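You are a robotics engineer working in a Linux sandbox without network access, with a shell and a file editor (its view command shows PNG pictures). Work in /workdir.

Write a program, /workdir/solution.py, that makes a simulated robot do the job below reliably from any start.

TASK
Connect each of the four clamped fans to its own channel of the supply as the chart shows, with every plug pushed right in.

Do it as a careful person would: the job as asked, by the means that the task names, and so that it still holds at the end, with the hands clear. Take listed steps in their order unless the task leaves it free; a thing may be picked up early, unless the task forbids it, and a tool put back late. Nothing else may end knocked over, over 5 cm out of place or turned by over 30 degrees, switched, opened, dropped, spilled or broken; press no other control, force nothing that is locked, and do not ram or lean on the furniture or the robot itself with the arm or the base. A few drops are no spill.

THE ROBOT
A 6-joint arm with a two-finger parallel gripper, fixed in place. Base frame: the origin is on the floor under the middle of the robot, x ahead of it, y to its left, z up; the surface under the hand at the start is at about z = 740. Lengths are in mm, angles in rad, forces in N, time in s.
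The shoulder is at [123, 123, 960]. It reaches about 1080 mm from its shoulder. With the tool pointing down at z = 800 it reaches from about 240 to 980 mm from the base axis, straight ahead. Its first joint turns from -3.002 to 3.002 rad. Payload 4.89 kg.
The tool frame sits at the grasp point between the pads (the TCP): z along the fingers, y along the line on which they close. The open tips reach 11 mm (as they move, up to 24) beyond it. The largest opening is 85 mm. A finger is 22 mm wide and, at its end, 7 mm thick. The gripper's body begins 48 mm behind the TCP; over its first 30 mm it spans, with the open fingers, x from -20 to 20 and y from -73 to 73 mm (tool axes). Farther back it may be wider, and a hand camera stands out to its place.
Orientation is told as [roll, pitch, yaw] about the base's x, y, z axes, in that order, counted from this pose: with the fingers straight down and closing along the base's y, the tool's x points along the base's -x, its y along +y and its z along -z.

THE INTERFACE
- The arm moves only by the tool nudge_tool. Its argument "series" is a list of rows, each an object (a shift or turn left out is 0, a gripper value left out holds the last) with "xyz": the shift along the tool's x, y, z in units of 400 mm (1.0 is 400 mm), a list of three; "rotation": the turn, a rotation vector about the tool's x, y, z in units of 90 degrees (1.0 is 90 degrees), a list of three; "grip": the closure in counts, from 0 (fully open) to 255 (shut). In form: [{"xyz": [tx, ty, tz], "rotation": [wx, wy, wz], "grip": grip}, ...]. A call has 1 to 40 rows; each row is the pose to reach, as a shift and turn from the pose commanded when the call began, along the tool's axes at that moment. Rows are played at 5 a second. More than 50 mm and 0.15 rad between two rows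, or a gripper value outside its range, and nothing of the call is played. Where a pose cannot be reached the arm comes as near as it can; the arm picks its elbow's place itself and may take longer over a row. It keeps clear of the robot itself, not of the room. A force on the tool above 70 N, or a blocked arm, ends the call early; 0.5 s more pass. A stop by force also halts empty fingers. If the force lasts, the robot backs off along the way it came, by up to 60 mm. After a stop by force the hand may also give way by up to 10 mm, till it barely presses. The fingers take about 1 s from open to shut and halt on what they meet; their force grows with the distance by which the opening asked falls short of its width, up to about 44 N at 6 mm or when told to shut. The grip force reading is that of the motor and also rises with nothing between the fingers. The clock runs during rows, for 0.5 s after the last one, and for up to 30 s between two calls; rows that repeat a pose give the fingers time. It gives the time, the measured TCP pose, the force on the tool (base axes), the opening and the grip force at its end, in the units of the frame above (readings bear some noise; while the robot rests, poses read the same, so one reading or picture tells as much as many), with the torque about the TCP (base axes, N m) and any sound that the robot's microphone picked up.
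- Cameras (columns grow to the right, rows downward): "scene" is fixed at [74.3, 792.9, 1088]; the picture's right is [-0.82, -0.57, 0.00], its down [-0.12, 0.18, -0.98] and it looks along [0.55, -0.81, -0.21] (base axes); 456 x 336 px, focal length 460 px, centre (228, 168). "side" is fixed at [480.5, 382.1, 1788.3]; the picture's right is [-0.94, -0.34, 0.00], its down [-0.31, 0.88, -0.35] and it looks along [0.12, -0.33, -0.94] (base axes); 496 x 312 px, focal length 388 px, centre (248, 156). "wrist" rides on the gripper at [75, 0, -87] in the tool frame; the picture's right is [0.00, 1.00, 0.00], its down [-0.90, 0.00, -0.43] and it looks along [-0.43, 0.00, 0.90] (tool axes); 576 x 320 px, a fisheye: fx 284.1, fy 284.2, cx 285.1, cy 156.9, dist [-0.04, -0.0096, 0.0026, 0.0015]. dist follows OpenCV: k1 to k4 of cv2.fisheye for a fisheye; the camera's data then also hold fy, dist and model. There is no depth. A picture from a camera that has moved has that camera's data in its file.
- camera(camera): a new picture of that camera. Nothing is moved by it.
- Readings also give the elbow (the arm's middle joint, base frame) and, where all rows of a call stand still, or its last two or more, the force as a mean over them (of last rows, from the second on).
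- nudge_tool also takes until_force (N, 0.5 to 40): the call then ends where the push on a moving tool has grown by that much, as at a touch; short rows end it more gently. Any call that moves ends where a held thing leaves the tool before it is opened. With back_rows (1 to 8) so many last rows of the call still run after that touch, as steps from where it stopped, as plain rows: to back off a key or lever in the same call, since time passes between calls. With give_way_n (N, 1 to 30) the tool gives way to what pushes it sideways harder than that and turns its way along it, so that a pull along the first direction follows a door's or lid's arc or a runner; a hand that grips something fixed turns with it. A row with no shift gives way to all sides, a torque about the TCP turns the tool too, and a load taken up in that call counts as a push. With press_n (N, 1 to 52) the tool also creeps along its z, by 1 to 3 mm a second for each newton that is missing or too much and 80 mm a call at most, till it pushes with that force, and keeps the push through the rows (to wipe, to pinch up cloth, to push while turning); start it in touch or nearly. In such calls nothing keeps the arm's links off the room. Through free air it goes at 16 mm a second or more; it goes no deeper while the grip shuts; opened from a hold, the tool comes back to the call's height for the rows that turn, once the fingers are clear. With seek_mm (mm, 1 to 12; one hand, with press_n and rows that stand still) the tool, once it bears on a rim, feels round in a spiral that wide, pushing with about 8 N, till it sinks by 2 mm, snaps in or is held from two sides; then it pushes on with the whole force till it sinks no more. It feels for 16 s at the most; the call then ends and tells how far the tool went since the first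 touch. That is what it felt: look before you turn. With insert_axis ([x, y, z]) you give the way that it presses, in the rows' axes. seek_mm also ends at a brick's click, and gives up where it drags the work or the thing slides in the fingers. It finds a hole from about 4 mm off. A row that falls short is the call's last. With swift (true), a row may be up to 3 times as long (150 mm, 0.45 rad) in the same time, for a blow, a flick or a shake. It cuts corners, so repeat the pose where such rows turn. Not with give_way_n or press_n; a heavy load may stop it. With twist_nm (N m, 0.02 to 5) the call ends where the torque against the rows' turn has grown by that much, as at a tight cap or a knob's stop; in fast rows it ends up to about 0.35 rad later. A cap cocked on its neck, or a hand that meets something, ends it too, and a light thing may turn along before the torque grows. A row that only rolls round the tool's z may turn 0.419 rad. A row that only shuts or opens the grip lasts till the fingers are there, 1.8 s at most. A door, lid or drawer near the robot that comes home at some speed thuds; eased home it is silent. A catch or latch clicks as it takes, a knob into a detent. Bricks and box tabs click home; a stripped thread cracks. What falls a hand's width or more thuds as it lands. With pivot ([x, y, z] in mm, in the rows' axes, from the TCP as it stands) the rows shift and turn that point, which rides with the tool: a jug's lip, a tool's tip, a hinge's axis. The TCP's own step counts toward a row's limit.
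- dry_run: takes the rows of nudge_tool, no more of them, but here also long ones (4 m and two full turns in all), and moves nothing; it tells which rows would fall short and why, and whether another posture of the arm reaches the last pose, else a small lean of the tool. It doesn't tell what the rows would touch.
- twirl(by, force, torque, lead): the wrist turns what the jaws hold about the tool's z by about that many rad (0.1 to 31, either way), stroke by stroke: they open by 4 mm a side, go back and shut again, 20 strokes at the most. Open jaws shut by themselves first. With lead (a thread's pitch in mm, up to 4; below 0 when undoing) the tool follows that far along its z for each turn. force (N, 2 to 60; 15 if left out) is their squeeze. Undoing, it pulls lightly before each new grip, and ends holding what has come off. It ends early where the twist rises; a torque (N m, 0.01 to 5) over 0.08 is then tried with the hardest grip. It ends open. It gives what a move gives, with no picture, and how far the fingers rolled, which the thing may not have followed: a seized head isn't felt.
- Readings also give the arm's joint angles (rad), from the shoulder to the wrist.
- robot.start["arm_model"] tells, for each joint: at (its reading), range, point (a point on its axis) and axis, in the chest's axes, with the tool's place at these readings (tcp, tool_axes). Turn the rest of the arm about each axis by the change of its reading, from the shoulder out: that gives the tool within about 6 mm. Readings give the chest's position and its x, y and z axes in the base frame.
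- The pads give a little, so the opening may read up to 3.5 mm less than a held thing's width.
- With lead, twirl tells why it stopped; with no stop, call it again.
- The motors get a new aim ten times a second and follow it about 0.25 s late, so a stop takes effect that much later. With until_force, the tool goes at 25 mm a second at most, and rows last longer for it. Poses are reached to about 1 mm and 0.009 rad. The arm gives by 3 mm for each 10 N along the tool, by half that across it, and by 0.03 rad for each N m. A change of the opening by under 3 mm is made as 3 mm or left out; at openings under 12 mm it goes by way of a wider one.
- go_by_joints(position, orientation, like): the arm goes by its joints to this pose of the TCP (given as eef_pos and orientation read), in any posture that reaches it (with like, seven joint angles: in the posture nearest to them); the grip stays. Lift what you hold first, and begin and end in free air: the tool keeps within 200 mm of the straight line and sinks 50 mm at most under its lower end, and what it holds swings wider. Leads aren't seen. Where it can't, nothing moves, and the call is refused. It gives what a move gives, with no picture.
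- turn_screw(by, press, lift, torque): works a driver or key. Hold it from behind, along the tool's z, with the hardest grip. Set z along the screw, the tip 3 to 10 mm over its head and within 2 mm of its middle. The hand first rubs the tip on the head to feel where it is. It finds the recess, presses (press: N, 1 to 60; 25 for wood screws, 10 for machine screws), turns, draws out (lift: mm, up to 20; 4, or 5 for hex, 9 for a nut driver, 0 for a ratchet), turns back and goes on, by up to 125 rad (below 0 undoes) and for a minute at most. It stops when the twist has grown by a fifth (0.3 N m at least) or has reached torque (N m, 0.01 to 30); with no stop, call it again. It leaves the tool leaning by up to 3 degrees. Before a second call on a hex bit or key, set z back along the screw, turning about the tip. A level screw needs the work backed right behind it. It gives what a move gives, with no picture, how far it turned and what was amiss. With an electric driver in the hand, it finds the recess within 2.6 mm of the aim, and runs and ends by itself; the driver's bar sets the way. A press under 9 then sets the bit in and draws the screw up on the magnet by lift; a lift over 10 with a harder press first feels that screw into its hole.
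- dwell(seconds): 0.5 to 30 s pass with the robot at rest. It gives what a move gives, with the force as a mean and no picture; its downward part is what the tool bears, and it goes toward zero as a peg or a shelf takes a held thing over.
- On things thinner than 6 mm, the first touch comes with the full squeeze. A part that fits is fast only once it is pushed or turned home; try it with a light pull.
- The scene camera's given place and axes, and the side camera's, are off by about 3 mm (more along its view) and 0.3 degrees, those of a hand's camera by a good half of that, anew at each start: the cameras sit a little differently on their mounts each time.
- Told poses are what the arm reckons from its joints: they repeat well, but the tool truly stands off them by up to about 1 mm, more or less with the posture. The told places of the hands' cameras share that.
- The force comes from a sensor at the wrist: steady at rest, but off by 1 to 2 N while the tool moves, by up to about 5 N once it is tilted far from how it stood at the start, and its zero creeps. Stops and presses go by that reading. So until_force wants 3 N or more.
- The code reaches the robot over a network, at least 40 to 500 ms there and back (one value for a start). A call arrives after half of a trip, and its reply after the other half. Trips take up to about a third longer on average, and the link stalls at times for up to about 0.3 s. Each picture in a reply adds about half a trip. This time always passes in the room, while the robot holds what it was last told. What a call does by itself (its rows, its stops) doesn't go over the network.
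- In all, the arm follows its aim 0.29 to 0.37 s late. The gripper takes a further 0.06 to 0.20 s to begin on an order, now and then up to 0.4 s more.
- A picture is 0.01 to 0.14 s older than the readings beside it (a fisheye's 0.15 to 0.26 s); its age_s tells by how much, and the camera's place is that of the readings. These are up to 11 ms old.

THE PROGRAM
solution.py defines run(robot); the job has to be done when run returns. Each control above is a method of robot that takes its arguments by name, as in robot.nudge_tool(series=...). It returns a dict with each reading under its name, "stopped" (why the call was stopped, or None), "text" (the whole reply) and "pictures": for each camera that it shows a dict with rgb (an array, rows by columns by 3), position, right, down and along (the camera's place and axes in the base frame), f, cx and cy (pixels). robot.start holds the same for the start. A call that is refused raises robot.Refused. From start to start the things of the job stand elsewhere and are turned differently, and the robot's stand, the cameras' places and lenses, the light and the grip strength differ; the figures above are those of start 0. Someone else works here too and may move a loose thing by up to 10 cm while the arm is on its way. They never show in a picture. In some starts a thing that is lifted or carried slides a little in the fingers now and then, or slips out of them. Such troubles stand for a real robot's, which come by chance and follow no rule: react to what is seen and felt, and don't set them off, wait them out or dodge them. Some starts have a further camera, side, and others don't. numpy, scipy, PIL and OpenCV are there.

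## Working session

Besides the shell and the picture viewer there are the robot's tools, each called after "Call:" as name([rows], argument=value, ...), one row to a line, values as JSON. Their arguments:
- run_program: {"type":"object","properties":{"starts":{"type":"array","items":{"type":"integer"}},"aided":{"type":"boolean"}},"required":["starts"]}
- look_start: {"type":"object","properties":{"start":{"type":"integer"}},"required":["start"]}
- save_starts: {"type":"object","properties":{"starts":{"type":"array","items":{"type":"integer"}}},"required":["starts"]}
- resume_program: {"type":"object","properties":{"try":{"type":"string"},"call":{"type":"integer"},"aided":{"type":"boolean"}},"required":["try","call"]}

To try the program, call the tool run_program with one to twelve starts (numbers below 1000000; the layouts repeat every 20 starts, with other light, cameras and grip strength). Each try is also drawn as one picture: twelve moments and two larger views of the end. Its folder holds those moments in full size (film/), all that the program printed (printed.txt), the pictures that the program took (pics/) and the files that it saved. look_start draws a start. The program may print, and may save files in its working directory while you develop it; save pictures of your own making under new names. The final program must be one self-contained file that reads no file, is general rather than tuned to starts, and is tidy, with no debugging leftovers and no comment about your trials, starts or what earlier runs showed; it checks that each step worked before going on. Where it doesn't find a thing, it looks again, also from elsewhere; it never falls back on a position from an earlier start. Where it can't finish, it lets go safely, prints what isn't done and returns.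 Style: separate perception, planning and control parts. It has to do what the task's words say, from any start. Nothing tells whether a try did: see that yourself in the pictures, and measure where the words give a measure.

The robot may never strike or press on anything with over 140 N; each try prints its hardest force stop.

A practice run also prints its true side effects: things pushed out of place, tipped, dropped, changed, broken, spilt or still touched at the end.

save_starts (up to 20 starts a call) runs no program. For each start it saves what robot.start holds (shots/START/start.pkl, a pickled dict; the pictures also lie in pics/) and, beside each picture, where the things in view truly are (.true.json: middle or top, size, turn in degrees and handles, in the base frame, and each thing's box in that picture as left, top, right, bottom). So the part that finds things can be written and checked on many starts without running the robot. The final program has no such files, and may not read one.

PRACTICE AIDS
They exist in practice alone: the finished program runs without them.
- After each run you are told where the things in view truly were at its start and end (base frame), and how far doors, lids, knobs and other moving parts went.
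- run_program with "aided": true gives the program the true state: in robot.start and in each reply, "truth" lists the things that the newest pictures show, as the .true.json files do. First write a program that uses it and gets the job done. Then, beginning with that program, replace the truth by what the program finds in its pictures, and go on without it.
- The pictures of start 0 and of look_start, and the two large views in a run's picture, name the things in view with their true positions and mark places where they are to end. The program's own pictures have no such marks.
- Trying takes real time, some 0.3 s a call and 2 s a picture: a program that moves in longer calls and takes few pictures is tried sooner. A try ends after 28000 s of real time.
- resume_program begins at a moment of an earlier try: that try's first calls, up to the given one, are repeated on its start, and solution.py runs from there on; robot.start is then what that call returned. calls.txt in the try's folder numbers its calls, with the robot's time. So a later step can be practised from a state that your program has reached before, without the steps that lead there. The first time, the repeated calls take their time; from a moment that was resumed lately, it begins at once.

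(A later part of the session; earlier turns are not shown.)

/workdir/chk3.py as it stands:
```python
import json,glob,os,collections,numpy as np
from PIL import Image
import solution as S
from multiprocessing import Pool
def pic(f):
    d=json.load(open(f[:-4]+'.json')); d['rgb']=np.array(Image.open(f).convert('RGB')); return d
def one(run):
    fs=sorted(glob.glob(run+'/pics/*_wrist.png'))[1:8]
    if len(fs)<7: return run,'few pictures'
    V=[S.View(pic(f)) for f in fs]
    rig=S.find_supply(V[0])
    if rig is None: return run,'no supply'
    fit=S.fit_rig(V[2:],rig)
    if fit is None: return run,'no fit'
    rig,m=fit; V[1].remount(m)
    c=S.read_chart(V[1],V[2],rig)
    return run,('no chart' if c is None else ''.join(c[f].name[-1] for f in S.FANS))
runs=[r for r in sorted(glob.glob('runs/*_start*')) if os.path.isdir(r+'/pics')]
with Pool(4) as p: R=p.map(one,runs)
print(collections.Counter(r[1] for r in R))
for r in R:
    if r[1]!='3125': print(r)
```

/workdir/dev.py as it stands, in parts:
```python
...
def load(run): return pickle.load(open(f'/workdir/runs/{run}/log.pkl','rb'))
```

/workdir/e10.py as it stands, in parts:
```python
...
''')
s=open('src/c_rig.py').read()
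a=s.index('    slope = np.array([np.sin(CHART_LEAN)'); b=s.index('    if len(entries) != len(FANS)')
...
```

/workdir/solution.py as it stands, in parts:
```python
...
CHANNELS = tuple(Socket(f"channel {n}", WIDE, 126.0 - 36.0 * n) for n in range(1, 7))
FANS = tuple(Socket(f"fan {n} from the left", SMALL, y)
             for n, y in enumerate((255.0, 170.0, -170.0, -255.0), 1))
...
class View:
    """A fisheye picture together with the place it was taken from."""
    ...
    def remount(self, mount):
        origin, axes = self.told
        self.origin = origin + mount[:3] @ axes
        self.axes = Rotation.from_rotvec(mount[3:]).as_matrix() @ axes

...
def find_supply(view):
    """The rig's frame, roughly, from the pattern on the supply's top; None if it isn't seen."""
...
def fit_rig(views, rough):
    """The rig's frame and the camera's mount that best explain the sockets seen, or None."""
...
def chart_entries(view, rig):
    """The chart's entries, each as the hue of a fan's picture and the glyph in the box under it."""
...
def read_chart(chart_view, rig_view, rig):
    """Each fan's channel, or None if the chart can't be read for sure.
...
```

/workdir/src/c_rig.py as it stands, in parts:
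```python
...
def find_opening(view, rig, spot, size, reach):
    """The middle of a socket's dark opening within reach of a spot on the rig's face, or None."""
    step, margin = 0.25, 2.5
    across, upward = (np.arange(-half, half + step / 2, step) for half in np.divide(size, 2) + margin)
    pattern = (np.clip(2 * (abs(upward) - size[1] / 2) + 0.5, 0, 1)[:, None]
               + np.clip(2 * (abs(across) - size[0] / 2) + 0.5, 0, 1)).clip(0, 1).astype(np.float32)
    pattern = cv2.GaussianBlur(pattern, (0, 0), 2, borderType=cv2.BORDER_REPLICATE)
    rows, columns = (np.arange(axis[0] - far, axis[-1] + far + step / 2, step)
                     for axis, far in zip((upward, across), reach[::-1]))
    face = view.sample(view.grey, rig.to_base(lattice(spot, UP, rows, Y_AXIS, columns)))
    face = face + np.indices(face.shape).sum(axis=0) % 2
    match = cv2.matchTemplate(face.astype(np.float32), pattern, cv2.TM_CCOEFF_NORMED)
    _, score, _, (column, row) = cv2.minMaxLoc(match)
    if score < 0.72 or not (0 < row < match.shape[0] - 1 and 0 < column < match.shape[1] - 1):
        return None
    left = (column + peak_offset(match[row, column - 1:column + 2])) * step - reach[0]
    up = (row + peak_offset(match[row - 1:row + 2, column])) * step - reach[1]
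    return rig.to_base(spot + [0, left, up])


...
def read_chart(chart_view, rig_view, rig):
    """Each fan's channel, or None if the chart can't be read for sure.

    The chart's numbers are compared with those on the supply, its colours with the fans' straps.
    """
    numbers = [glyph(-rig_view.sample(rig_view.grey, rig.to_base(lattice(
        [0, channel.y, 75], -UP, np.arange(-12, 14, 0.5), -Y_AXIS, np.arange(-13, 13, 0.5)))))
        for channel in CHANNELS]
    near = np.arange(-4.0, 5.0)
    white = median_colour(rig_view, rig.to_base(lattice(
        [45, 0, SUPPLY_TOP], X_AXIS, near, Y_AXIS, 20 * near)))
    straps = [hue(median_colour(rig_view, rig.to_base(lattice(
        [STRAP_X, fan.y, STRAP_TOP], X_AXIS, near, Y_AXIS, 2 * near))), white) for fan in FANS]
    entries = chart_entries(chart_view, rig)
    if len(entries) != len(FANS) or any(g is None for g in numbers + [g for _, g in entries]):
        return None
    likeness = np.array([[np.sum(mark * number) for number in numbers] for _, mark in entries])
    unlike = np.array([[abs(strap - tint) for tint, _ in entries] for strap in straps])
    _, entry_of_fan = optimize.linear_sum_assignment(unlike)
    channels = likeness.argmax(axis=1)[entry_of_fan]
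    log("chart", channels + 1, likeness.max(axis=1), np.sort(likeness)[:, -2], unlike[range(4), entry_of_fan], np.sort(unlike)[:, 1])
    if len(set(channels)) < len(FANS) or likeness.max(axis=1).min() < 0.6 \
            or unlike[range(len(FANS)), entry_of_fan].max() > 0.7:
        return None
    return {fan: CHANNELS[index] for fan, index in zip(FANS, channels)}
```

```bash
cd /workdir && python - <<'E'
s=open('src/c_rig.py').read()
a=s.index('    unlike = np.array([[abs(strap - tint)')
b=s.index('        return None\n    return {fan: CHANNELS')
s=s[:a]+'''
    def colour_misfit(order):
        return sum(abs(strap - entries[index][0]) ** 2 for strap, index in zip(straps, order))

    best, runner_up = sorted(itertools.permutations(range(len(FANS))), key=colour_misfit)[:2]
    channels = likeness.argmax(axis=1)[list(best)]
    if len(set(channels)) < len(FANS) or likeness.max(axis=1).min() < 0.6 \\
            or colour_misfit(runner_up) - colour_misfit(best) < 0.15:
'''+s[b:]
open('src/c_rig.py','w').write(s)
E
python final.py; diff solution_400.py solution.py; timeout 560 python chk3.py; for r in 036_start163 044_start212 052_start312 053_start312 043_start212 045_start212 046_start212 047_start212; do echo $r $(ls runs/$r | tr '\n' ' ') $(head -c 150 runs/$r/calls.txt | tr '\n' '|'); done
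```

```text
lines 1340 long 0 
372,374c372,377
<     unlike = np.array([[abs(strap - tint) for tint, _ in entries] for strap in straps])
<     _, entry_of_fan = optimize.linear_sum_assignment(unlike)
<     channels = likeness.argmax(axis=1)[entry_of_fan]
---
> 
>     def colour_misfit(order):
>         return sum(abs(strap - entries[index][0]) ** 2 for strap, index in zip(straps, order))
> 
>     best, runner_up = sorted(itertools.permutations(range(len(FANS))), key=colour_misfit)[:2]
>     channels = likeness.argmax(axis=1)[list(best)]
376c379
<             or unlike[range(len(FANS)), entry_of_fan].max() > 0.7:
---
>             or colour_misfit(runner_up) - colour_misfit(best) < 0.15:
Counter({'3125': 128, 'no supply': 6, 'no fit': 4, 'few pictures': 3, 'no chart': 1})
('runs/002_start0', 'no chart')
('runs/003_start0', 'no supply')
('runs/004_start0', 'few pictures')
('runs/005_start0', 'no supply')
('runs/036_start163', 'no fit')
('runs/041_start212', 'few pictures')
('runs/042_start212', 'few pictures')
('runs/043_start212', 'no supply')
('runs/044_start212', 'no fit')
('runs/045_start212', 'no supply')
('runs/046_start212', 'no supply')
('runs/047_start212', 'no supply')
('runs/052_start312', 'no fit')
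('runs/053_start312', 'no fit')
036_start163 calls.txt film film.png log.pkl pics printed.txt solution.py trace.txt 1 2.5 s nudge_tool|2 2.6 s camera|3 5.6 s nudge_tool|4 5.7 s camera|5 7.3 s nudge_tool|6 7.4 s camera|7 9.5 s nudge_tool|8 9.6 s camera|9 11.4 s nudge
044_start212 calls.txt film film.png log.pkl pics printed.txt solution.py trace.txt 1 2.5 s nudge_tool|2 2.6 s camera|3 5.4 s nudge_tool|4 5.5 s camera|5 7.1 s nudge_tool|6 7.4 s camera|7 9.4 s nudge_tool|8 9.5 s camera|9 11.3 s nudge
052_start312 calls.txt film film.png log.pkl pics printed.txt solution.py trace.txt 1 2.1 s nudge_tool|2 2.2 s camera|3 5.2 s nudge_tool|4 5.3 s camera|5 7.0 s nudge_tool|6 7.1 s camera|7 9.1 s nudge_tool|8 9.2 s camera|9 11.0 s nudge
053_start312 calls.txt film film.png log.pkl pics printed.txt solution.py trace.txt 1 2.1 s nudge_tool|2 2.2 s camera|3 5.2 s nudge_tool|4 5.3 s camera|5 7.0 s nudge_tool|6 7.1 s camera|7 9.1 s nudge_tool|8 9.2 s camera|9 11.0 s nudge
043_start212 calls.txt film film.png log.pkl pics printed.txt solution.py trace.txt 1 2.5 s nudge_tool|2 2.6 s camera|3 5.4 s nudge_tool|4 5.5 s camera|5 7.1 s nudge_tool|6 7.4 s camera|7 9.4 s nudge_tool|8 9.5 s camera|9 11.3 s nudge
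045_start212 calls.txt film film.png log.pkl pics printed.txt solution.py trace.txt 1 2.5 s nudge_tool|2 2.6 s camera|3 5.4 s nudge_tool|4 5.5 s camera|5 7.1 s nudge_tool|6 7.4 s camera|7 9.4 s nudge_tool|8 9.5 s camera|9 11.3 s nudge
046_start212 calls.txt film film.png log.pkl pics printed.txt solution.py trace.txt 1 2.5 s nudge_tool|2 2.6 s camera|3 5.4 s nudge_tool|4 5.5 s camera|5 7.1 s nudge_tool|6 7.4 s camera|7 9.4 s nudge_tool|8 9.5 s camera|9 11.3 s nudge
047_start212 calls.txt film film.png log.pkl pics printed.txt solution.py trace.txt 1 2.5 s nudge_tool|2 2.6 s camera|3 5.4 s nudge_tool|4 5.5 s camera|5 7.1 s nudge_tool|6 7.4 s camera|7 9.4 s nudge_tool|8 9.5 s camera|9 11.3 s nudge
```

```bash
cd /workdir && for r in 036_start163 041_start212 044_start212 052_start312 053_start312 043_start212 045_start212 046_start212 047_start212; do echo $r $(ls runs/$r/pics | grep png | head -5 | tr '\n' ' ') '|' $(head -3 runs/$r/trace.txt | cut -c1-60 | tr '\n' '|'); done; grep -n -E "open\(|pickle|truth|log\(|note\(" solution.py
```

```text
036_start163 464_wrist.png 466_wrist.png 468_wrist.png 470_wrist.png 472_wrist.png | [1] t=744.4 [794.7, -118.2, 1039.7] [0.0, 0.251, 0.002] F[-0|[2] pic 0 survey|[3] t=746.5 [584.1, -118.4, 1082.9] [-0.002, 0.054, 0.002] F|
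041_start212 272_wrist.png 273_scene.png 276_wrist.png 277_scene.png 280_wrist.png | [1] t=432.0 [623.8, 119.3, 866.6] [0.002, -0.003, 0.832] F[4| a [ 4.1 -0.7 -2.3]|[2] pic 0 a|
044_start212 254_wrist.png 256_wrist.png 258_wrist.png 260_wrist.png 262_wrist.png | t 401.7|[1] t=402.9 [744.3, -219.5, 1039.4] [0.0, 0.253, 0.002] F[0.|[2] pic 0 survey|
052_start312 290_wrist.png 293_wrist.png 295_wrist.png 297_wrist.png 299_wrist.png | t 469.1|[1] t=472.0 [744.7, -221.2, 1039.8] [-0.002, 0.252, 0.005] F|[2] pic 0 survey|
053_start312 269_wrist.png 271_wrist.png 273_wrist.png 275_wrist.png 277_wrist.png | t 428.0|[1] t=430.5 [743.2, -222.7, 1040.1] [0.005, 0.248, 0.0] F[-0|[2] pic 0 survey|
043_start212 252_wrist.png 254_wrist.png 256_wrist.png 259_wrist.png 261_wrist.png | t 398.6|[1] t=401.8 [744.5, -220.2, 1040.0] [-0.004, 0.244, 0.0] F[1|[2] pic 0 survey|
045_start212 331_wrist.png 333_wrist.png 335_wrist.png 337_wrist.png 339_wrist.png | t 525.6|[1] t=526.8 [745.0, -219.6, 1040.3] [-0.002, 0.251, 0.005] F|[2] pic 0 survey|
046_start212 253_wrist.png 255_wrist.png 257_wrist.png 259_wrist.png 261_wrist.png | t 398.6|[1] t=401.7 [744.5, -220.1, 1039.9] [0.003, 0.243, 0.002] F[|[2] pic 0 survey|
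047_start212 331_wrist.png 333_wrist.png 335_wrist.png 337_wrist.png 348_wrist.png | t 525.6|[1] t=526.8 [745.0, -219.6, 1040.3] [-0.002, 0.251, 0.005] F|[2] pic 0 survey|
592:    slope = ndimage.gaussian_filter1d(np.log(np.median(strip, axis=1) + 10), 2, order=1)
```

Call:
run_program(starts=[520,521,522,523,524])

```text
start 520: the program ran to its end; ended at 581 s after 315 calls; force stops 0; side effects: none; picture: runs/062_start520/film.png
truly, at the start (base frame, mm): charging lead middle [562.0, 312.0, 742.0]; wide plug middle [686.0, 295.0, 745.0], turned -78.0 degrees; small plug middle [669.0, 377.0, 744.0], turned -78.0 degrees; charging lead middle [571.0, 137.0, 742.0]; wide plug middle [683.0, 82.0, 745.0], turned -96.0 degrees; small plug middle [692.0, 166.0, 744.0], turned -96.0 degrees; charging lead middle [551.0, -41.0, 742.0]; wide plug middle [650.0, 36.0, 745.0], turned -72.0 degrees; small plug middle [676.0, -44.0, 744.0], turned -72.0 degrees; charging lead middle [471.0, -151.0, 742.0]; wide plug middle [584.0, -97.0, 745.0], turned -84.0 degrees; small plug middle [592.0, -180.0, 744.0], turned -84.0 degrees
truly, at the end (base frame, mm): charging lead middle [623.0, 186.0, 770.0]; wide plug middle [725.0, 68.0, 786.0], turned -90.0 degrees; small plug middle [725.0, 305.0, 794.0], turned -90.0 degrees; charging lead middle [612.0, 188.0, 764.0]; wide plug middle [725.0, 140.0, 786.0], turned -90.0 degrees; small plug middle [725.0, 220.0, 794.0], turned -90.0 degrees; charging lead middle [623.0, -8.0, 764.0]; wide plug middle [725.0, 104.0, 786.0], turned -90.0 degrees; small plug middle [725.0, -120.0, 794.0], turned -90.0 degrees; charging lead middle [619.0, -104.0, 765.0]; wide plug middle [725.0, -4.0, 786.0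], turned -90.0 degrees; small plug middle [725.0, -205.0, 794.0], turned -90.0 degrees; channel chart middle [1021.0, 50.0, 873.0], turned -90.0 degrees
All four fans are connected as the chart shows.

start 521: the program ran to its end; ended at 579 s after 315 calls; force stops 0; side effects: none; picture: runs/062_start521/film.png
truly, at the start (base frame, mm): charging lead middle [526.0, 260.0, 742.0]; wide plug middle [624.0, 183.0, 745.0], turned -109.0 degrees; small plug middle [650.0, 262.0, 744.0], turned -109.0 degrees; charging lead middle [474.0, 94.0, 742.0]; wide plug middle [561.0, 5.0, 745.0], turned -116.0 degrees; small plug middle [598.0, 80.0, 744.0], turned -116.0 degrees; charging lead middle [503.0, -151.0, 742.0]; wide plug middle [601.0, -73.0, 745.0], turned -71.0 degrees; small plug middle [628.0, -153.0, 744.0], turned -71.0 degrees; charging lead middle [446.0, -290.0, 742.0]; wide plug middle [551.0, -222.0, 745.0], turned -77.0 degrees; small plug middle [569.0, -304.0, 744.0], turned -77.0 degrees
truly, at the end (base frame, mm): charging lead middle [574.0, 91.0, 769.0]; wide plug middle [675.0, -32.0, 786.0], turned -90.0 degrees; small plug middle [675.0, 205.0, 794.0], turned -90.0 degrees; charging lead middle [562.0, 88.0, 764.0]; wide plug middle [675.0, 40.0, 786.0], turned -90.0 degrees; small plug middle [675.0, 120.0, 794.0], turned -90.0 degrees; charging lead middle [573.0, -108.0, 765.0]; wide plug middle [675.0, 4.0, 786.0], turned -90.0 degrees; small plug middle [675.0, -220.0, 794.0], turned -90.0 degrees; charging lead middle [569.0, -204.0, 765.0]; wide plug middle [675.0, -104.0, 786.0], turned -90.0 degrees; small plug middle [675.0, -305.0, 794.0], turned -90.0 degrees; channel chart middle [971.0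, -50.0, 873.0], turned -90.0 degrees
All four fans are connected as the chart shows.

start 522: the program ran to its end; ended at 595 s after 315 calls; force stops 0; side effects: none; picture: runs/062_start522/film.png
truly, at the start (base frame, mm): charging lead middle [522.0, 176.0, 742.0]; wide plug middle [645.0, 178.0, 745.0], turned -73.0 degrees; small plug middle [619.0, 258.0, 744.0], turned -73.0 degrees; charging lead middle [440.0, 150.0, 743.0]; wide plug middle [565.0, 127.0, 745.0], turned -82.0 degrees; small plug middle [547.0, 209.0, 745.0], turned -81.0 degrees; charging lead middle [490.0, 6.0, 742.0]; wide plug middle [597.0, 70.0, 745.0], turned -79.0 degrees; small plug middle [613.0, -13.0, 744.0], turned -79.0 degrees; charging lead middle [507.0, -177.0, 742.0]; wide plug middle [621.0, -128.0, 745.0], turned -87.0 degrees; small plug middle [626.0, -211.0, 744.0], turned -87.0 degrees
truly, at the end (base frame, mm): charging lead middle [562.0, 237.0, 764.0]; wide plug middle [675.0, 190.0, 786.0], turned -90.0 degrees; small plug middle [675.0, 270.0, 794.0], turned -90.0 degrees; charging lead middle [573.0, 238.0, 769.0]; wide plug middle [675.0, 118.0, 786.0], turned -90.0 degrees; small plug middle [675.0, 355.0, 794.0], turned -90.0 degrees; charging lead middle [572.0, 40.0, 766.0]; wide plug middle [675.0, 154.0, 786.0], turned -90.0 degrees; small plug middle [675.0, -70.0, 794.0], turned -90.0 degrees; charging lead middle [569.0, -54.0, 765.0]; wide plug middle [675.0, 46.0, 786.0], turned -90.0 degrees; small plug middle [675.0, -155.0, 794.0], turned -90.0 degrees; channel chart middle [971.0, 100.0, 873.0], turned -90.0 degrees
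All four fans are connected as the chart shows.

start 523: the program ran to its end; ended at 644 s after 316 calls; force stops 0; side effects: none; picture: runs/062_start523/film.png
truly, at the start (base frame, mm): charging lead middle [594.0, 244.0, 744.0]; wide plug middle [717.0, 227.0, 746.0], turned -78.0 degrees; small plug middle [701.0, 310.0, 744.0], turned -78.0 degrees; charging lead middle [611.0, 180.0, 742.0]; wide plug middle [703.0, 95.0, 745.0], turned -112.0 degrees; small plug middle [735.0, 172.0, 744.0], turned -110.0 degrees; charging lead middle [622.0, -69.0, 742.0]; wide plug middle [718.0, 11.0, 745.0], turned -70.0 degrees; small plug middle [746.0, -68.0, 744.0], turned -70.0 degrees; charging lead middle [620.0, -242.0, 742.0]; wide plug middle [701.0, -146.0, 745.0], turned -60.0 degrees; small plug middle [743.0, -219.0, 744.0], turned -60.0 degrees
truly, at the end (base frame, mm): charging lead middle [712.0, 172.0, 764.0]; wide plug middle [825.0, 140.0, 786.0], turned -90.0 degrees; small plug middle [825.0, 220.0, 794.0], turned -90.0 degrees; charging lead middle [725.0, 187.0, 765.0]; wide plug middle [825.0, 68.0, 786.0], turned -90.0 degrees; small plug middle [825.0, 305.0, 794.0], turned -90.0 degrees; charging lead middle [722.0, -10.0, 766.0]; wide plug middle [825.0, 104.0, 786.0], turned -90.0 degrees; small plug middle [825.0, -120.0, 794.0], turned -90.0 degrees; charging lead middle [719.0, -107.0, 765.0]; wide plug middle [825.0, -4.0, 786.0], turned -90.0 degrees; small plug middle [825.0, -205.0, 794.0], turned -90.0 degrees; channel chart middle [1123.0, 57.0, 873.0], turned -90.0 degrees
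All four fans are connected as the chart shows.

start 524: the program ran to its end; ended at 604 s after 317 calls; force stops 0; side effects: none; picture: runs/062_start524/film.png
truly, at the start (base frame, mm): charging lead middle [456.0, 167.0, 742.0]; wide plug middle [555.0, 91.0, 745.0], turned -107.0 degrees; small plug middle [580.0, 171.0, 744.0], turned -107.0 degrees; charging lead middle [564.0, 9.0, 743.0]; wide plug middle [658.0, -73.0, 745.0], turned -107.0 degrees; small plug middle [689.0, 5.0, 744.0], turned -110.0 degrees; charging lead middle [543.0, -75.0, 742.0]; wide plug middle [661.0, -33.0, 745.0], turned -90.0 degrees; small plug middle [660.0, -117.0, 744.0], turned -90.0 degrees; charging lead middle [562.0, -227.0, 742.0]; wide plug middle [687.0, -231.0, 745.0], turned -112.0 degrees; small plug middle [656.0, -309.0, 744.0], turned -112.0 degrees
truly, at the end (base frame, mm): charging lead middle [625.0, 137.0, 765.0]; wide plug middle [725.0, 18.0, 786.0], turned -90.0 degrees; small plug middle [725.0, 255.0, 794.0], turned -90.0 degrees; charging lead middle [612.0, 139.0, 766.0]; wide plug middle [725.0, 90.0, 786.0], turned -90.0 degrees; small plug middle [725.0, 170.0, 794.0], turned -90.0 degrees; charging lead middle [623.0, -56.0, 764.0]; wide plug middle [725.0, 54.0, 786.0], turned -90.0 degrees; small plug middle [725.0, -170.0, 794.0], turned -90.0 degrees; charging lead middle [619.0, -154.0, 765.0]; wide plug middle [725.0, -54.0, 786.0], turned -90.0 degrees; small plug middle [725.0, -255.0, 794.0], turned -90.0 degrees; channel chart middle [1021.0, 0.0, 873.0], turned -90.0 degrees
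All four fans are connected as the chart shows.
```

Call:
run_program(starts=[525,526,527,528,529])

```text
start 525: the program ran to its end; ended at 590 s after 316 calls; force stops 0; side effects: none; picture: runs/063_start525/film.png
truly, at the start (base frame, mm): charging lead middle [655.0, 208.0, 742.0]; wide plug middle [780.0, 210.0, 745.0], turned -69.0 degrees; small plug middle [750.0, 289.0, 744.0], turned -69.0 degrees; charging lead middle [623.0, 102.0, 742.0]; wide plug middle [744.0, 71.0, 745.0], turned -85.0 degrees; small plug middle [736.0, 154.0, 744.0], turned -85.0 degrees; charging lead middle [637.0, -65.0, 742.0]; wide plug middle [756.0, -27.0, 745.0], turned -92.0 degrees; small plug middle [753.0, -111.0, 744.0], turned -92.0 degrees; charging lead middle [567.0, -67.0, 743.0]; wide plug middle [691.0, -83.0, 745.0], turned -117.0 degrees; small plug middle [652.0, -158.0, 744.0], turned -117.0 degrees
truly, at the end (base frame, mm): charging lead middle [723.0, 137.0, 770.0]; wide plug middle [825.0, 18.0, 786.0], turned -90.0 degrees; small plug middle [825.0, 255.0, 794.0], turned -90.0 degrees; charging lead middle [713.0, 118.0, 765.0]; wide plug middle [825.0, 90.0, 786.0], turned -90.0 degrees; small plug middle [825.0, 170.0, 794.0], turned -90.0 degrees; charging lead middle [723.0, -56.0, 764.0]; wide plug middle [825.0, 54.0, 786.0], turned -90.0 degrees; small plug middle [825.0, -170.0, 794.0], turned -90.0 degrees; charging lead middle [719.0, -156.0, 765.0]; wide plug middle [825.0, -54.0, 786.0], turned -90.0 degrees; small plug middle [825.0, -255.0, 794.0], turned -90.0 degrees; channel chart middle [1121.0, 0.0, 873.0], turned -90.0 degrees
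All four fans are connected as the chart shows.

start 526: the program ran to its end; ended at 601 s after 317 calls; force stops 0; side effects: none; picture: runs/063_start526/film.png
truly, at the start (base frame, mm): charging lead middle [447.0, 109.0, 743.0]; wide plug middle [572.0, 111.0, 746.0], turned -69.0 degrees; small plug middle [541.0, 190.0, 744.0], turned -69.0 degrees; charging lead middle [520.0, 65.0, 742.0]; wide plug middle [604.0, -27.0, 745.0], turned -118.0 degrees; small plug middle [643.0, 47.0, 744.0], turned -118.0 degrees; charging lead middle [513.0, -119.0, 742.0]; wide plug middle [629.0, -74.0, 745.0], turned -88.0 degrees; small plug middle [631.0, -158.0, 744.0], turned -88.0 degrees; charging lead middle [511.0, -305.0, 742.0]; wide plug middle [584.0, -205.0, 745.0], turned -56.0 degrees; small plug middle [631.0, -274.0, 744.0], turned -56.0 degrees
truly, at the end (base frame, mm): charging lead middle [574.0, 88.0, 767.0]; wide plug middle [675.0, -32.0, 786.0], turned -90.0 degrees; small plug middle [675.0, 205.0, 794.0], turned -90.0 degrees; charging lead middle [568.0, 78.0, 758.0]; wide plug middle [675.0, 40.0, 786.0], turned -90.0 degrees; small plug middle [675.0, 120.0, 794.0], turned -90.0 degrees; charging lead middle [573.0, -107.0, 764.0]; wide plug middle [675.0, 4.0, 786.0], turned -90.0 degrees; small plug middle [675.0, -220.0, 794.0], turned -90.0 degrees; charging lead middle [569.0, -207.0, 765.0]; wide plug middle [675.0, -104.0, 786.0], turned -90.0 degrees; small plug middle [675.0, -305.0, 794.0], turned -90.0 degrees; channel chart middle [971.0, -50.0, 873.0], turned -90.0 degrees
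All four fans are connected as the chart shows.

start 527: the program ran to its end; ended at 633 s after 317 calls; force stops 0; side effects: none; picture: runs/063_start527/film.png
truly, at the start (base frame, mm): charging lead middle [596.0, 280.0, 742.0]; wide plug middle [663.0, 174.0, 745.0], turned -128.0 degrees; small plug middle [715.0, 241.0, 744.0], turned -128.0 degrees; charging lead middle [671.0, 136.0, 744.0]; wide plug middle [781.0, 82.0, 745.0], turned -95.0 degrees; small plug middle [789.0, 166.0, 744.0], turned -95.0 degrees; charging lead middle [660.0, 15.0, 742.0]; wide plug middle [782.0, -12.0, 745.0], turned -122.0 degrees; small plug middle [737.0, -83.0, 744.0], turned -122.0 degrees; charging lead middle [614.0, -189.0, 742.0]; wide plug middle [731.0, -145.0, 745.0], turned -89.0 degrees; small plug middle [732.0, -229.0, 744.0], turned -89.0 degrees
truly, at the end (base frame, mm): charging lead middle [723.0, 138.0, 771.0]; wide plug middle [825.0, 18.0, 786.0], turned -90.0 degrees; small plug middle [825.0, 255.0, 794.0], turned -90.0 degrees; charging lead middle [714.0, 122.0, 765.0]; wide plug middle [825.0, 90.0, 786.0], turned -90.0 degrees; small plug middle [825.0, 170.0, 794.0], turned -90.0 degrees; charging lead middle [723.0, -58.0, 765.0]; wide plug middle [825.0, 54.0, 786.0], turned -90.0 degrees; small plug middle [825.0, -170.0, 794.0], turned -90.0 degrees; charging lead middle [719.0, -154.0, 765.0]; wide plug middle [825.0, -54.0, 786.0], turned -90.0 degrees; small plug middle [825.0, -255.0, 794.0], turned -90.0 degrees; channel chart middle [1121.0, 0.0, 873.0], turned -90.0 degrees
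All four fans are connected as the chart shows.

start 528: the program ran to its end; ended at 648 s after 315 calls; force stops 0; side effects: none; picture: runs/063_start528/film.png
truly, at the start (base frame, mm): charging lead middle [535.0, 227.0, 742.0]; wide plug middle [619.0, 135.0, 745.0], turned -118.0 degrees; small plug middle [658.0, 210.0, 744.0], turned -118.0 degrees; charging lead middle [579.0, 7.0, 742.0]; wide plug middle [705.0, 2.0, 745.0], turned -78.0 degrees; small plug middle [678.0, 81.0, 744.0], turned -70.0 degrees; charging lead middle [545.0, -57.0, 744.0]; wide plug middle [670.0, -65.0, 745.0], turned -114.0 degrees; small plug middle [637.0, -141.0, 744.0], turned -115.0 degrees; charging lead middle [580.0, -273.0, 742.0]; wide plug middle [705.0, -279.0, 745.0], turned -113.0 degrees; small plug middle [672.0, -356.0, 744.0], turned -113.0 degrees
truly, at the end (base frame, mm): charging lead middle [673.0, 86.0, 770.0]; wide plug middle [775.0, -32.0, 786.0], turned -90.0 degrees; small plug middle [775.0, 205.0, 794.0], turned -90.0 degrees; charging lead middle [663.0, 87.0, 764.0]; wide plug middle [775.0, 40.0, 786.0], turned -90.0 degrees; small plug middle [775.0, 120.0, 794.0], turned -90.0 degrees; charging lead middle [673.0, -110.0, 765.0]; wide plug middle [775.0, 4.0, 786.0], turned -90.0 degrees; small plug middle [775.0, -220.0, 794.0], turned -90.0 degrees; charging lead middle [669.0, -204.0, 765.0]; wide plug middle [775.0, -104.0, 786.0], turned -90.0 degrees; small plug middle [775.0, -305.0, 794.0], turned -90.0 degrees; channel chart middle [1071.0, -50.0, 873.0], turned -90.0 degrees
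All four fans are connected as the chart shows.

start 529: the program ran to its end; ended at 654 s after 315 calls; force stops 0; side effects: none; picture: runs/063_start529/film.png
truly, at the start (base frame, mm): charging lead middle [704.0, 167.0, 742.0]; wide plug middle [824.0, 132.0, 745.0], turned -86.0 degrees; small plug middle [818.0, 216.0, 744.0], turned -86.0 degrees; charging lead middle [700.0, 57.0, 742.0]; wide plug middle [783.0, -36.0, 745.0], turned -119.0 degrees; small plug middle [823.0, 38.0, 744.0], turned -119.0 degrees; charging lead middle [660.0, -244.0, 742.0]; wide plug middle [755.0, -162.0, 745.0], turned -55.0 degrees; small plug middle [781.0, -239.0, 744.0], turned -75.0 degrees; charging lead middle [716.0, -340.0, 742.0]; wide plug middle [837.0, -306.0, 745.0], turned -93.0 degrees; small plug middle [828.0, -389.0, 744.0], turned -96.0 degrees
truly, at the end (base frame, mm): charging lead middle [773.0, 36.0, 769.0]; wide plug middle [875.0, -82.0, 786.0], turned -90.0 degrees; small plug middle [875.0, 155.0, 794.0], turned -90.0 degrees; charging lead middle [762.0, 38.0, 764.0]; wide plug middle [875.0, -10.0, 786.0], turned -90.0 degrees; small plug middle [875.0, 70.0, 794.0], turned -90.0 degrees; charging lead middle [772.0, -157.0, 765.0]; wide plug middle [875.0, -46.0, 786.0], turned -90.0 degrees; small plug middle [875.0, -270.0, 794.0], turned -90.0 degrees; charging lead middle [769.0, -254.0, 765.0]; wide plug middle [875.0, -154.0, 786.0], turned -90.0 degrees; small plug middle [875.0, -355.0, 794.0], turned -90.0 degrees; channel chart middle [1173.0, -106.0, 873.0], turned -90.0 degrees
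All four fans are connected as the chart shows.
```

Call:
run_program(starts=[530,531,532,533,534])

```text
start 530: the program ran to its end; ended at 602 s after 316 calls; force stops 0; side effects: none; picture: runs/064_start530/film.png
truly, at the start (base frame, mm): charging lead middle [629.0, 237.0, 742.0]; wide plug middle [742.0, 182.0, 745.0], turned -96.0 degrees; small plug middle [750.0, 266.0, 744.0], turned -96.0 degrees; charging lead middle [591.0, 84.0, 744.0]; wide plug middle [715.0, 62.0, 746.0], turned -80.0 degrees; small plug middle [699.0, 145.0, 744.0], turned -79.0 degrees; charging lead middle [617.0, 35.0, 742.0]; wide plug middle [734.0, -4.0, 745.0], turned -125.0 degrees; small plug middle [684.0, -71.0, 744.0], turned -125.0 degrees; charging lead middle [569.0, -159.0, 742.0]; wide plug middle [692.0, -139.0, 745.0], turned -100.0 degrees; small plug middle [677.0, -221.0, 744.0], turned -100.0 degrees
truly, at the end (base frame, mm): charging lead middle [673.0, 138.0, 770.0]; wide plug middle [775.0, 18.0, 786.0], turned -90.0 degrees; small plug middle [775.0, 255.0, 794.0], turned -90.0 degrees; charging lead middle [663.0, 117.0, 765.0]; wide plug middle [775.0, 90.0, 786.0], turned -90.0 degrees; small plug middle [775.0, 170.0, 794.0], turned -90.0 degrees; charging lead middle [673.0, -59.0, 764.0]; wide plug middle [775.0, 54.0, 786.0], turned -90.0 degrees; small plug middle [775.0, -170.0, 794.0], turned -90.0 degrees; charging lead middle [669.0, -159.0, 765.0]; wide plug middle [775.0, -54.0, 786.0], turned -90.0 degrees; small plug middle [775.0, -255.0, 794.0], turned -90.0 degrees; channel chart middle [1071.0, 0.0, 873.0], turned -90.0 degrees
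All four fans are connected as the chart shows.

start 531: the program ran to its end; ended at 674 s after 315 calls; force stops 0; side effects: none; picture: runs/064_start531/film.png
truly, at the start (base frame, mm): charging lead middle [719.0, 222.0, 742.0]; wide plug middle [816.0, 143.0, 745.0], turned -109.0 degrees; small plug middle [843.0, 222.0, 744.0], turned -109.0 degrees; charging lead middle [714.0, -9.0, 742.0]; wide plug middle [839.0, -7.0, 745.0], turned -70.0 degrees; small plug middle [810.0, 71.0, 744.0], turned -70.0 degrees; charging lead middle [718.0, -155.0, 742.0]; wide plug middle [835.0, -112.0, 745.0], turned -89.0 degrees; small plug middle [836.0, -196.0, 744.0], turned -89.0 degrees; charging lead middle [668.0, -357.0, 742.0]; wide plug middle [752.0, -264.0, 745.0], turned -62.0 degrees; small plug middle [791.0, -339.0, 744.0], turned -62.0 degrees
truly, at the end (base frame, mm): charging lead middle [773.0, 88.0, 769.0]; wide plug middle [875.0, -32.0, 786.0], turned -90.0 degrees; small plug middle [875.0, 205.0, 794.0], turned -90.0 degrees; charging lead middle [763.0, 66.0, 764.0]; wide plug middle [875.0, 40.0, 786.0], turned -90.0 degrees; small plug middle [875.0, 120.0, 794.0], turned -90.0 degrees; charging lead middle [772.0, -110.0, 766.0]; wide plug middle [875.0, 4.0, 786.0], turned -90.0 degrees; small plug middle [875.0, -220.0, 794.0], turned -90.0 degrees; charging lead middle [769.0, -204.0, 765.0]; wide plug middle [875.0, -104.0, 786.0], turned -90.0 degrees; small plug middle [875.0, -305.0, 794.0], turned -90.0 degrees; channel chart middle [1171.0, -50.0, 873.0], turned -90.0 degrees
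All four fans are connected as the chart shows.

start 532: the program ran to its end; ended at 574 s after 318 calls; force stops 0; side effects: none; picture: runs/064_start532/film.png
truly, at the start (base frame, mm): charging lead middle [526.0, 17.0, 744.0]; wide plug middle [648.0, 32.0, 746.0], turned -61.0 degrees; small plug middle [612.0, 109.0, 744.0], turned -63.0 degrees; charging lead middle [617.0, 15.0, 745.0]; wide plug middle [742.0, 13.0, 745.0], turned -73.0 degrees; small plug middle [714.0, 93.0, 744.0], turned -71.0 degrees; charging lead middle [609.0, -62.0, 745.0]; wide plug middle [731.0, -88.0, 745.0], turned -120.0 degrees; small plug middle [686.0, -158.0, 744.0], turned -123.0 degrees; charging lead middle [506.0, -232.0, 742.0]; wide plug middle [592.0, -141.0, 745.0], turned -63.0 degrees; small plug middle [630.0, -216.0, 744.0], turned -63.0 degrees
truly, at the end (base frame, mm): charging lead middle [677.0, 37.0, 767.0]; wide plug middle [775.0, 40.0, 786.0], turned -90.0 degrees; small plug middle [775.0, 120.0, 794.0], turned -90.0 degrees; charging lead middle [675.0, 84.0, 764.0]; wide plug middle [775.0, -32.0, 786.0], turned -90.0 degrees; small plug middle [775.0, 205.0, 794.0], turned -90.0 degrees; charging lead middle [673.0, -104.0, 765.0]; wide plug middle [775.0, 4.0, 786.0], turned -90.0 degrees; small plug middle [775.0, -220.0, 794.0], turned -90.0 degrees; charging lead middle [669.0, -207.0, 765.0]; wide plug middle [775.0, -104.0, 786.0], turned -90.0 degrees; small plug middle [775.0, -305.0, 794.0], turned -90.0 degrees; channel chart middle [1071.0, -50.0, 873.0], turned -90.0 degrees
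All four fans are connected as the chart shows.

start 533: the program ran to its end; ended at 612 s after 317 calls; force stops 0; side effects: none; picture: runs/064_start533/film.png
truly, at the start (base frame, mm): charging lead middle [605.0, 332.0, 742.0]; wide plug middle [676.0, 229.0, 745.0], turned -126.0 degrees; small plug middle [725.0, 297.0, 744.0], turned -126.0 degrees; charging lead middle [667.0, 103.0, 742.0]; wide plug middle [789.0, 73.0, 745.0], turned -84.0 degrees; small plug middle [780.0, 157.0, 744.0], turned -84.0 degrees; charging lead middle [665.0, -45.0, 742.0]; wide plug middle [767.0, 27.0, 745.0], turned -74.0 degrees; small plug middle [790.0, -54.0, 744.0], turned -74.0 degrees; charging lead middle [573.0, -72.0, 743.0]; wide plug middle [694.0, -103.0, 746.0], turned -124.0 degrees; small plug middle [647.0, -173.0, 744.0], turned -123.0 degrees
truly, at the end (base frame, mm): charging lead middle [723.0, 188.0, 770.0]; wide plug middle [825.0, 68.0, 786.0], turned -90.0 degrees; small plug middle [825.0, 305.0, 794.0], turned -90.0 degrees; charging lead middle [712.0, 173.0, 765.0]; wide plug middle [825.0, 140.0, 786.0], turned -90.0 degrees; small plug middle [825.0, 220.0, 794.0], turned -90.0 degrees; charging lead middle [723.0, -10.0, 764.0]; wide plug middle [825.0, 104.0, 786.0], turned -90.0 degrees; small plug middle [825.0, -120.0, 794.0], turned -90.0 degrees; charging lead middle [719.0, -107.0, 765.0]; wide plug middle [825.0, -4.0, 786.0], turned -90.0 degrees; small plug middle [825.0, -205.0, 794.0], turned -90.0 degrees; channel chart middle [1121.0, 68.0, 873.0], turned -90.0 degrees
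All four fans are connected as the chart shows.

start 534: the program ran to its end; ended at 712 s after 316 calls; force stops 0; side effects: none; picture: runs/064_start534/film.png
truly, at the start (base frame, mm): charging lead middle [616.0, 324.0, 742.0]; wide plug middle [722.0, 258.0, 745.0], turned -102.0 degrees; small plug middle [740.0, 341.0, 744.0], turned -102.0 degrees; charging lead middle [646.0, 145.0, 742.0]; wide plug middle [768.0, 121.0, 745.0], turned -81.0 degrees; small plug middle [755.0, 204.0, 744.0], turned -81.0 degrees; charging lead middle [636.0, -28.0, 742.0]; wide plug middle [727.0, 58.0, 745.0], turned -66.0 degrees; small plug middle [761.0, -19.0, 744.0], turned -66.0 degrees; charging lead middle [640.0, -207.0, 742.0]; wide plug middle [736.0, -128.0, 745.0], turned -70.0 degrees; small plug middle [765.0, -207.0, 744.0], turned -70.0 degrees
truly, at the end (base frame, mm): charging lead middle [725.0, 238.0, 766.0]; wide plug middle [825.0, 118.0, 786.0], turned -90.0 degrees; small plug middle [825.0, 355.0, 794.0], turned -90.0 degrees; charging lead middle [712.0, 228.0, 765.0]; wide plug middle [825.0, 190.0, 786.0], turned -90.0 degrees; small plug middle [825.0, 270.0, 794.0], turned -90.0 degrees; charging lead middle [723.0, 40.0, 764.0]; wide plug middle [825.0, 154.0, 786.0], turned -90.0 degrees; small plug middle [825.0, -70.0, 794.0], turned -90.0 degrees; charging lead middle [719.0, -54.0, 765.0]; wide plug middle [825.0, 46.0, 786.0], turned -90.0 degrees; small plug middle [825.0, -155.0, 794.0], turned -90.0 degrees; channel chart middle [1121.0, 100.0, 873.0], turned -90.0 degrees
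All four fans are connected as the chart shows.
```

Call:
run_program(starts=[535,536,537,538,539])

```text
start 535: the program ran to its end; ended at 657 s after 315 calls; force stops 0; side effects: none; picture: runs/065_start535/film.png
truly, at the start (base frame, mm): charging lead middle [485.0, 299.0, 742.0]; wide plug middle [586.0, 226.0, 745.0], turned -106.0 degrees; small plug middle [609.0, 306.0, 744.0], turned -106.0 degrees; charging lead middle [565.0, 158.0, 742.0]; wide plug middle [660.0, 88.0, 745.0], turned -115.0 degrees; small plug middle [695.0, 164.0, 744.0], turned -115.0 degrees; charging lead middle [476.0, -21.0, 743.0]; wide plug middle [578.0, 26.0, 745.0], turned -97.0 degrees; small plug middle [607.0, -60.0, 744.0], turned -88.0 degrees; charging lead middle [451.0, -40.0, 741.0]; wide plug middle [575.0, -22.0, 745.0], turned -101.0 degrees; small plug middle [558.0, -104.0, 744.0], turned -102.0 degrees
truly, at the end (base frame, mm): charging lead middle [612.0, 173.0, 764.0]; wide plug middle [725.0, 140.0, 786.0], turned -90.0 degrees; small plug middle [725.0, 220.0, 794.0], turned -90.0 degrees; charging lead middle [625.0, 181.0, 766.0]; wide plug middle [725.0, 68.0, 786.0], turned -90.0 degrees; small plug middle [725.0, 305.0, 794.0], turned -90.0 degrees; charging lead middle [622.0, -10.0, 766.0]; wide plug middle [725.0, 104.0, 786.0], turned -90.0 degrees; small plug middle [725.0, -120.0, 794.0], turned -90.0 degrees; charging lead middle [619.0, -107.0, 764.0]; wide plug middle [725.0, -4.0, 785.0], turned -90.0 degrees; small plug middle [725.0, -205.0, 794.0], turned -90.0 degrees; channel chart middle [1021.0, 50.0, 873.0], turned -90.0 degrees
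All four fans are connected as the chart shows.

start 536: the program ran to its end; ended at 593 s after 315 calls; force stops 0; side effects: none; picture: runs/065_start536/film.png
truly, at the start (base frame, mm): charging lead middle [471.0, 203.0, 743.0]; wide plug middle [595.0, 217.0, 746.0], turned -67.0 degrees; small plug middle [559.0, 292.0, 744.0], turned -64.0 degrees; charging lead middle [541.0, 143.0, 743.0]; wide plug middle [655.0, 91.0, 745.0], turned -94.0 degrees; small plug middle [661.0, 175.0, 744.0], turned -93.0 degrees; charging lead middle [574.0, 12.0, 742.0]; wide plug middle [697.0, 33.0, 745.0], turned -100.0 degrees; small plug middle [682.0, -50.0, 744.0], turned -100.0 degrees; charging lead middle [552.0, -243.0, 742.0]; wide plug middle [659.0, -178.0, 745.0], turned -79.0 degrees; small plug middle [675.0, -261.0, 744.0], turned -79.0 degrees
truly, at the end (base frame, mm): charging lead middle [625.0, 189.0, 765.0]; wide plug middle [725.0, 68.0, 786.0], turned -90.0 degrees; small plug middle [725.0, 305.0, 794.0], turned -90.0 degrees; charging lead middle [613.0, 168.0, 764.0]; wide plug middle [725.0, 140.0, 786.0], turned -90.0 degrees; small plug middle [725.0, 220.0, 794.0], turned -90.0 degrees; charging lead middle [623.0, -10.0, 764.0]; wide plug middle [725.0, 104.0, 786.0], turned -90.0 degrees; small plug middle [725.0, -120.0, 794.0], turned -90.0 degrees; charging lead middle [619.0, -104.0, 765.0]; wide plug middle [725.0, -4.0, 786.0], turned -90.0 degrees; small plug middle [725.0, -205.0, 794.0], turned -90.0 degrees; channel chart middle [1021.0, 50.0, 873.0], turned -90.0 degrees
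All four fans are connected as the chart shows.

start 537: the program ran to its end; ended at 694 s after 317 calls; force stops 0; side effects: none; picture: runs/065_start537/film.png
truly, at the start (base frame, mm): charging lead middle [433.0, 102.0, 743.0]; wide plug middle [549.0, 56.0, 745.0], turned -92.0 degrees; small plug middle [551.0, 140.0, 744.0], turned -92.0 degrees; charging lead middle [524.0, 57.0, 742.0]; wide plug middle [645.0, 25.0, 745.0], turned -85.0 degrees; small plug middle [638.0, 109.0, 744.0], turned -85.0 degrees; charging lead middle [525.0, -93.0, 742.0]; wide plug middle [647.0, -67.0, 745.0], turned -98.0 degrees; small plug middle [636.0, -150.0, 744.0], turned -98.0 degrees; charging lead middle [485.0, -228.0, 742.0]; wide plug middle [609.0, -245.0, 745.0], turned -117.0 degrees; small plug middle [570.0, -319.0, 744.0], turned -117.0 degrees
truly, at the end (base frame, mm): charging lead middle [573.0, 36.0, 769.0]; wide plug middle [675.0, -82.0, 786.0], turned -90.0 degrees; small plug middle [675.0, 155.0, 794.0], turned -90.0 degrees; charging lead middle [563.0, 38.0, 764.0]; wide plug middle [675.0, -10.0, 785.0], turned -90.0 degrees; small plug middle [675.0, 70.0, 794.0], turned -90.0 degrees; charging lead middle [572.0, -158.0, 764.0]; wide plug middle [675.0, -46.0, 785.0], turned -90.0 degrees; small plug middle [675.0, -270.0, 794.0], turned -90.0 degrees; charging lead middle [569.0, -259.0, 764.0]; wide plug middle [675.0, -154.0, 786.0], turned -90.0 degrees; small plug middle [675.0, -355.0, 794.0], turned -90.0 degrees; channel chart middle [971.0, -100.0, 873.0], turned -90.0 degrees
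All four fans are connected as the chart shows.

start 538: the program ran to its end; ended at 655 s after 315 calls; force stops 0; side effects: none; picture: runs/065_start538/film.png
truly, at the start (base frame, mm): charging lead middle [565.0, 170.0, 743.0]; wide plug middle [687.0, 155.0, 746.0], turned -77.0 degrees; small plug middle [673.0, 236.0, 745.0], turned -77.0 degrees; charging lead middle [654.0, 175.0, 743.0]; wide plug middle [746.0, 91.0, 745.0], turned -111.0 degrees; small plug middle [778.0, 169.0, 744.0], turned -113.0 degrees; charging lead middle [630.0, -123.0, 742.0]; wide plug middle [724.0, -44.0, 745.0], turned -71.0 degrees; small plug middle [755.0, -121.0, 744.0], turned -72.0 degrees; charging lead middle [587.0, -171.0, 744.0]; wide plug middle [711.0, -177.0, 746.0], turned -113.0 degrees; small plug middle [680.0, -256.0, 744.0], turned -112.0 degrees
truly, at the end (base frame, mm): charging lead middle [725.0, 136.0, 764.0]; wide plug middle [825.0, 18.0, 786.0], turned -90.0 degrees; small plug middle [825.0, 255.0, 794.0], turned -90.0 degrees; charging lead middle [717.0, 148.0, 762.0]; wide plug middle [825.0, 90.0, 786.0], turned -90.0 degrees; small plug middle [825.0, 170.0, 794.0], turned -90.0 degrees; charging lead middle [722.0, -57.0, 765.0]; wide plug middle [825.0, 54.0, 786.0], turned -90.0 degrees; small plug middle [825.0, -170.0, 794.0], turned -90.0 degrees; charging lead middle [719.0, -154.0, 765.0]; wide plug middle [825.0, -54.0, 786.0], turned -90.0 degrees; small plug middle [825.0, -255.0, 794.0], turned -90.0 degrees; channel chart middle [1121.0, 0.0, 873.0], turned -90.0 degrees
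All four fans are connected as the chart shows.

start 539: the program ran to its end; ended at 689 s after 329 calls; force stops 0; side effects: none; picture: runs/065_start539/film.png
truly, at the start (base frame, mm): charging lead middle [567.0, 332.0, 742.0]; wide plug middle [668.0, 258.0, 745.0], turned -106.0 degrees; small plug middle [692.0, 339.0, 744.0], turned -106.0 degrees; charging lead middle [582.0, 110.0, 742.0]; wide plug middle [699.0, 67.0, 745.0], turned -91.0 degrees; small plug middle [700.0, 151.0, 744.0], turned -91.0 degrees; charging lead middle [512.0, -39.0, 742.0]; wide plug middle [626.0, 14.0, 745.0], turned -85.0 degrees; small plug middle [633.0, -70.0, 744.0], turned -85.0 degrees; charging lead middle [496.0, -196.0, 742.0]; wide plug middle [614.0, -155.0, 745.0], turned -91.0 degrees; small plug middle [613.0, -239.0, 744.0], turned -91.0 degrees
truly, at the end (base frame, mm): charging lead middle [623.0, 186.0, 769.0]; wide plug middle [725.0, 68.0, 786.0], turned -90.0 degrees; small plug middle [725.0, 305.0, 794.0], turned -90.0 degrees; charging lead middle [613.0, 190.0, 764.0]; wide plug middle [725.0, 140.0, 786.0], turned -90.0 degrees; small plug middle [725.0, 220.0, 794.0], turned -90.0 degrees; charging lead middle [622.0, -7.0, 766.0]; wide plug middle [725.0, 104.0, 786.0], turned -90.0 degrees; small plug middle [725.0, -120.0, 794.0], turned -90.0 degrees; charging lead middle [619.0, -104.0, 765.0]; wide plug middle [725.0, -4.0, 786.0], turned -90.0 degrees; small plug middle [725.0, -205.0, 794.0], turned -90.0 degrees; channel chart middle [1021.0, 50.0, 873.0], turned -90.0 degrees
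All four fans are connected as the chart shows.
```

```bash
cd /workdir && cmp solution.py runs/065_start539/solution.py && echo same file; python - <<'E'
import re,json,glob,numpy as np
from PIL import Image
import solution as S
r='runs/065_start539'
L=[l.split() for l in open(r+'/calls.txt')]
s=''.join('C' if l[-1]=='camera' else '.' for l in L)
print(s)
def pic(f):
    d=json.load(open(f[:-4]+'.json')); d['rgb']=np.array(Image.open(f).convert('RGB')); return d
fs=sorted(glob.glob(r+'/pics/*_wrist.png'))[1:8]
V=[S.View(pic(f)) for f in fs]
rig=S.find_supply(V[0]); fit=S.fit_rig(V[2:],rig); print(rig,fit)
if fit:
    rig,m=fit; V[1].remount(m); print(len(S.chart_entries(V[1],rig)), S.read_chart(V[1],V[2],rig))
E
```

```text
same file
.C.C.C.C.C.C.C.C.C.C.C.C.C.C.C.C.C.C..C...C......C..C.C......C.C.C.C.C......C..C.C......C.C.C.C.C......C..C.C......C.C.C.C.C......C..C.C......C.C.C.C.C......C..C.C......C.C.C.C.C......C..C.C......C.C.C.C.C......C..C.C......C.C.C.C.C......C..C.C......C.C.C.C.................................................................C.C.C.C
Frame(x=736.9152912396377, y=49.74436200961128, yaw=0.0) (Frame(x=np.float64(740.4199328443971), y=np.float64(49.319994482414096), yaw=np.float64(-0.0016708615386153809)), array([ 5.02247848e-01,  2.73249182e-01,  3.49000472e+00,  2.00850285e-03,
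        6.23353818e-05, -2.31944639e-03]))
4 None
```

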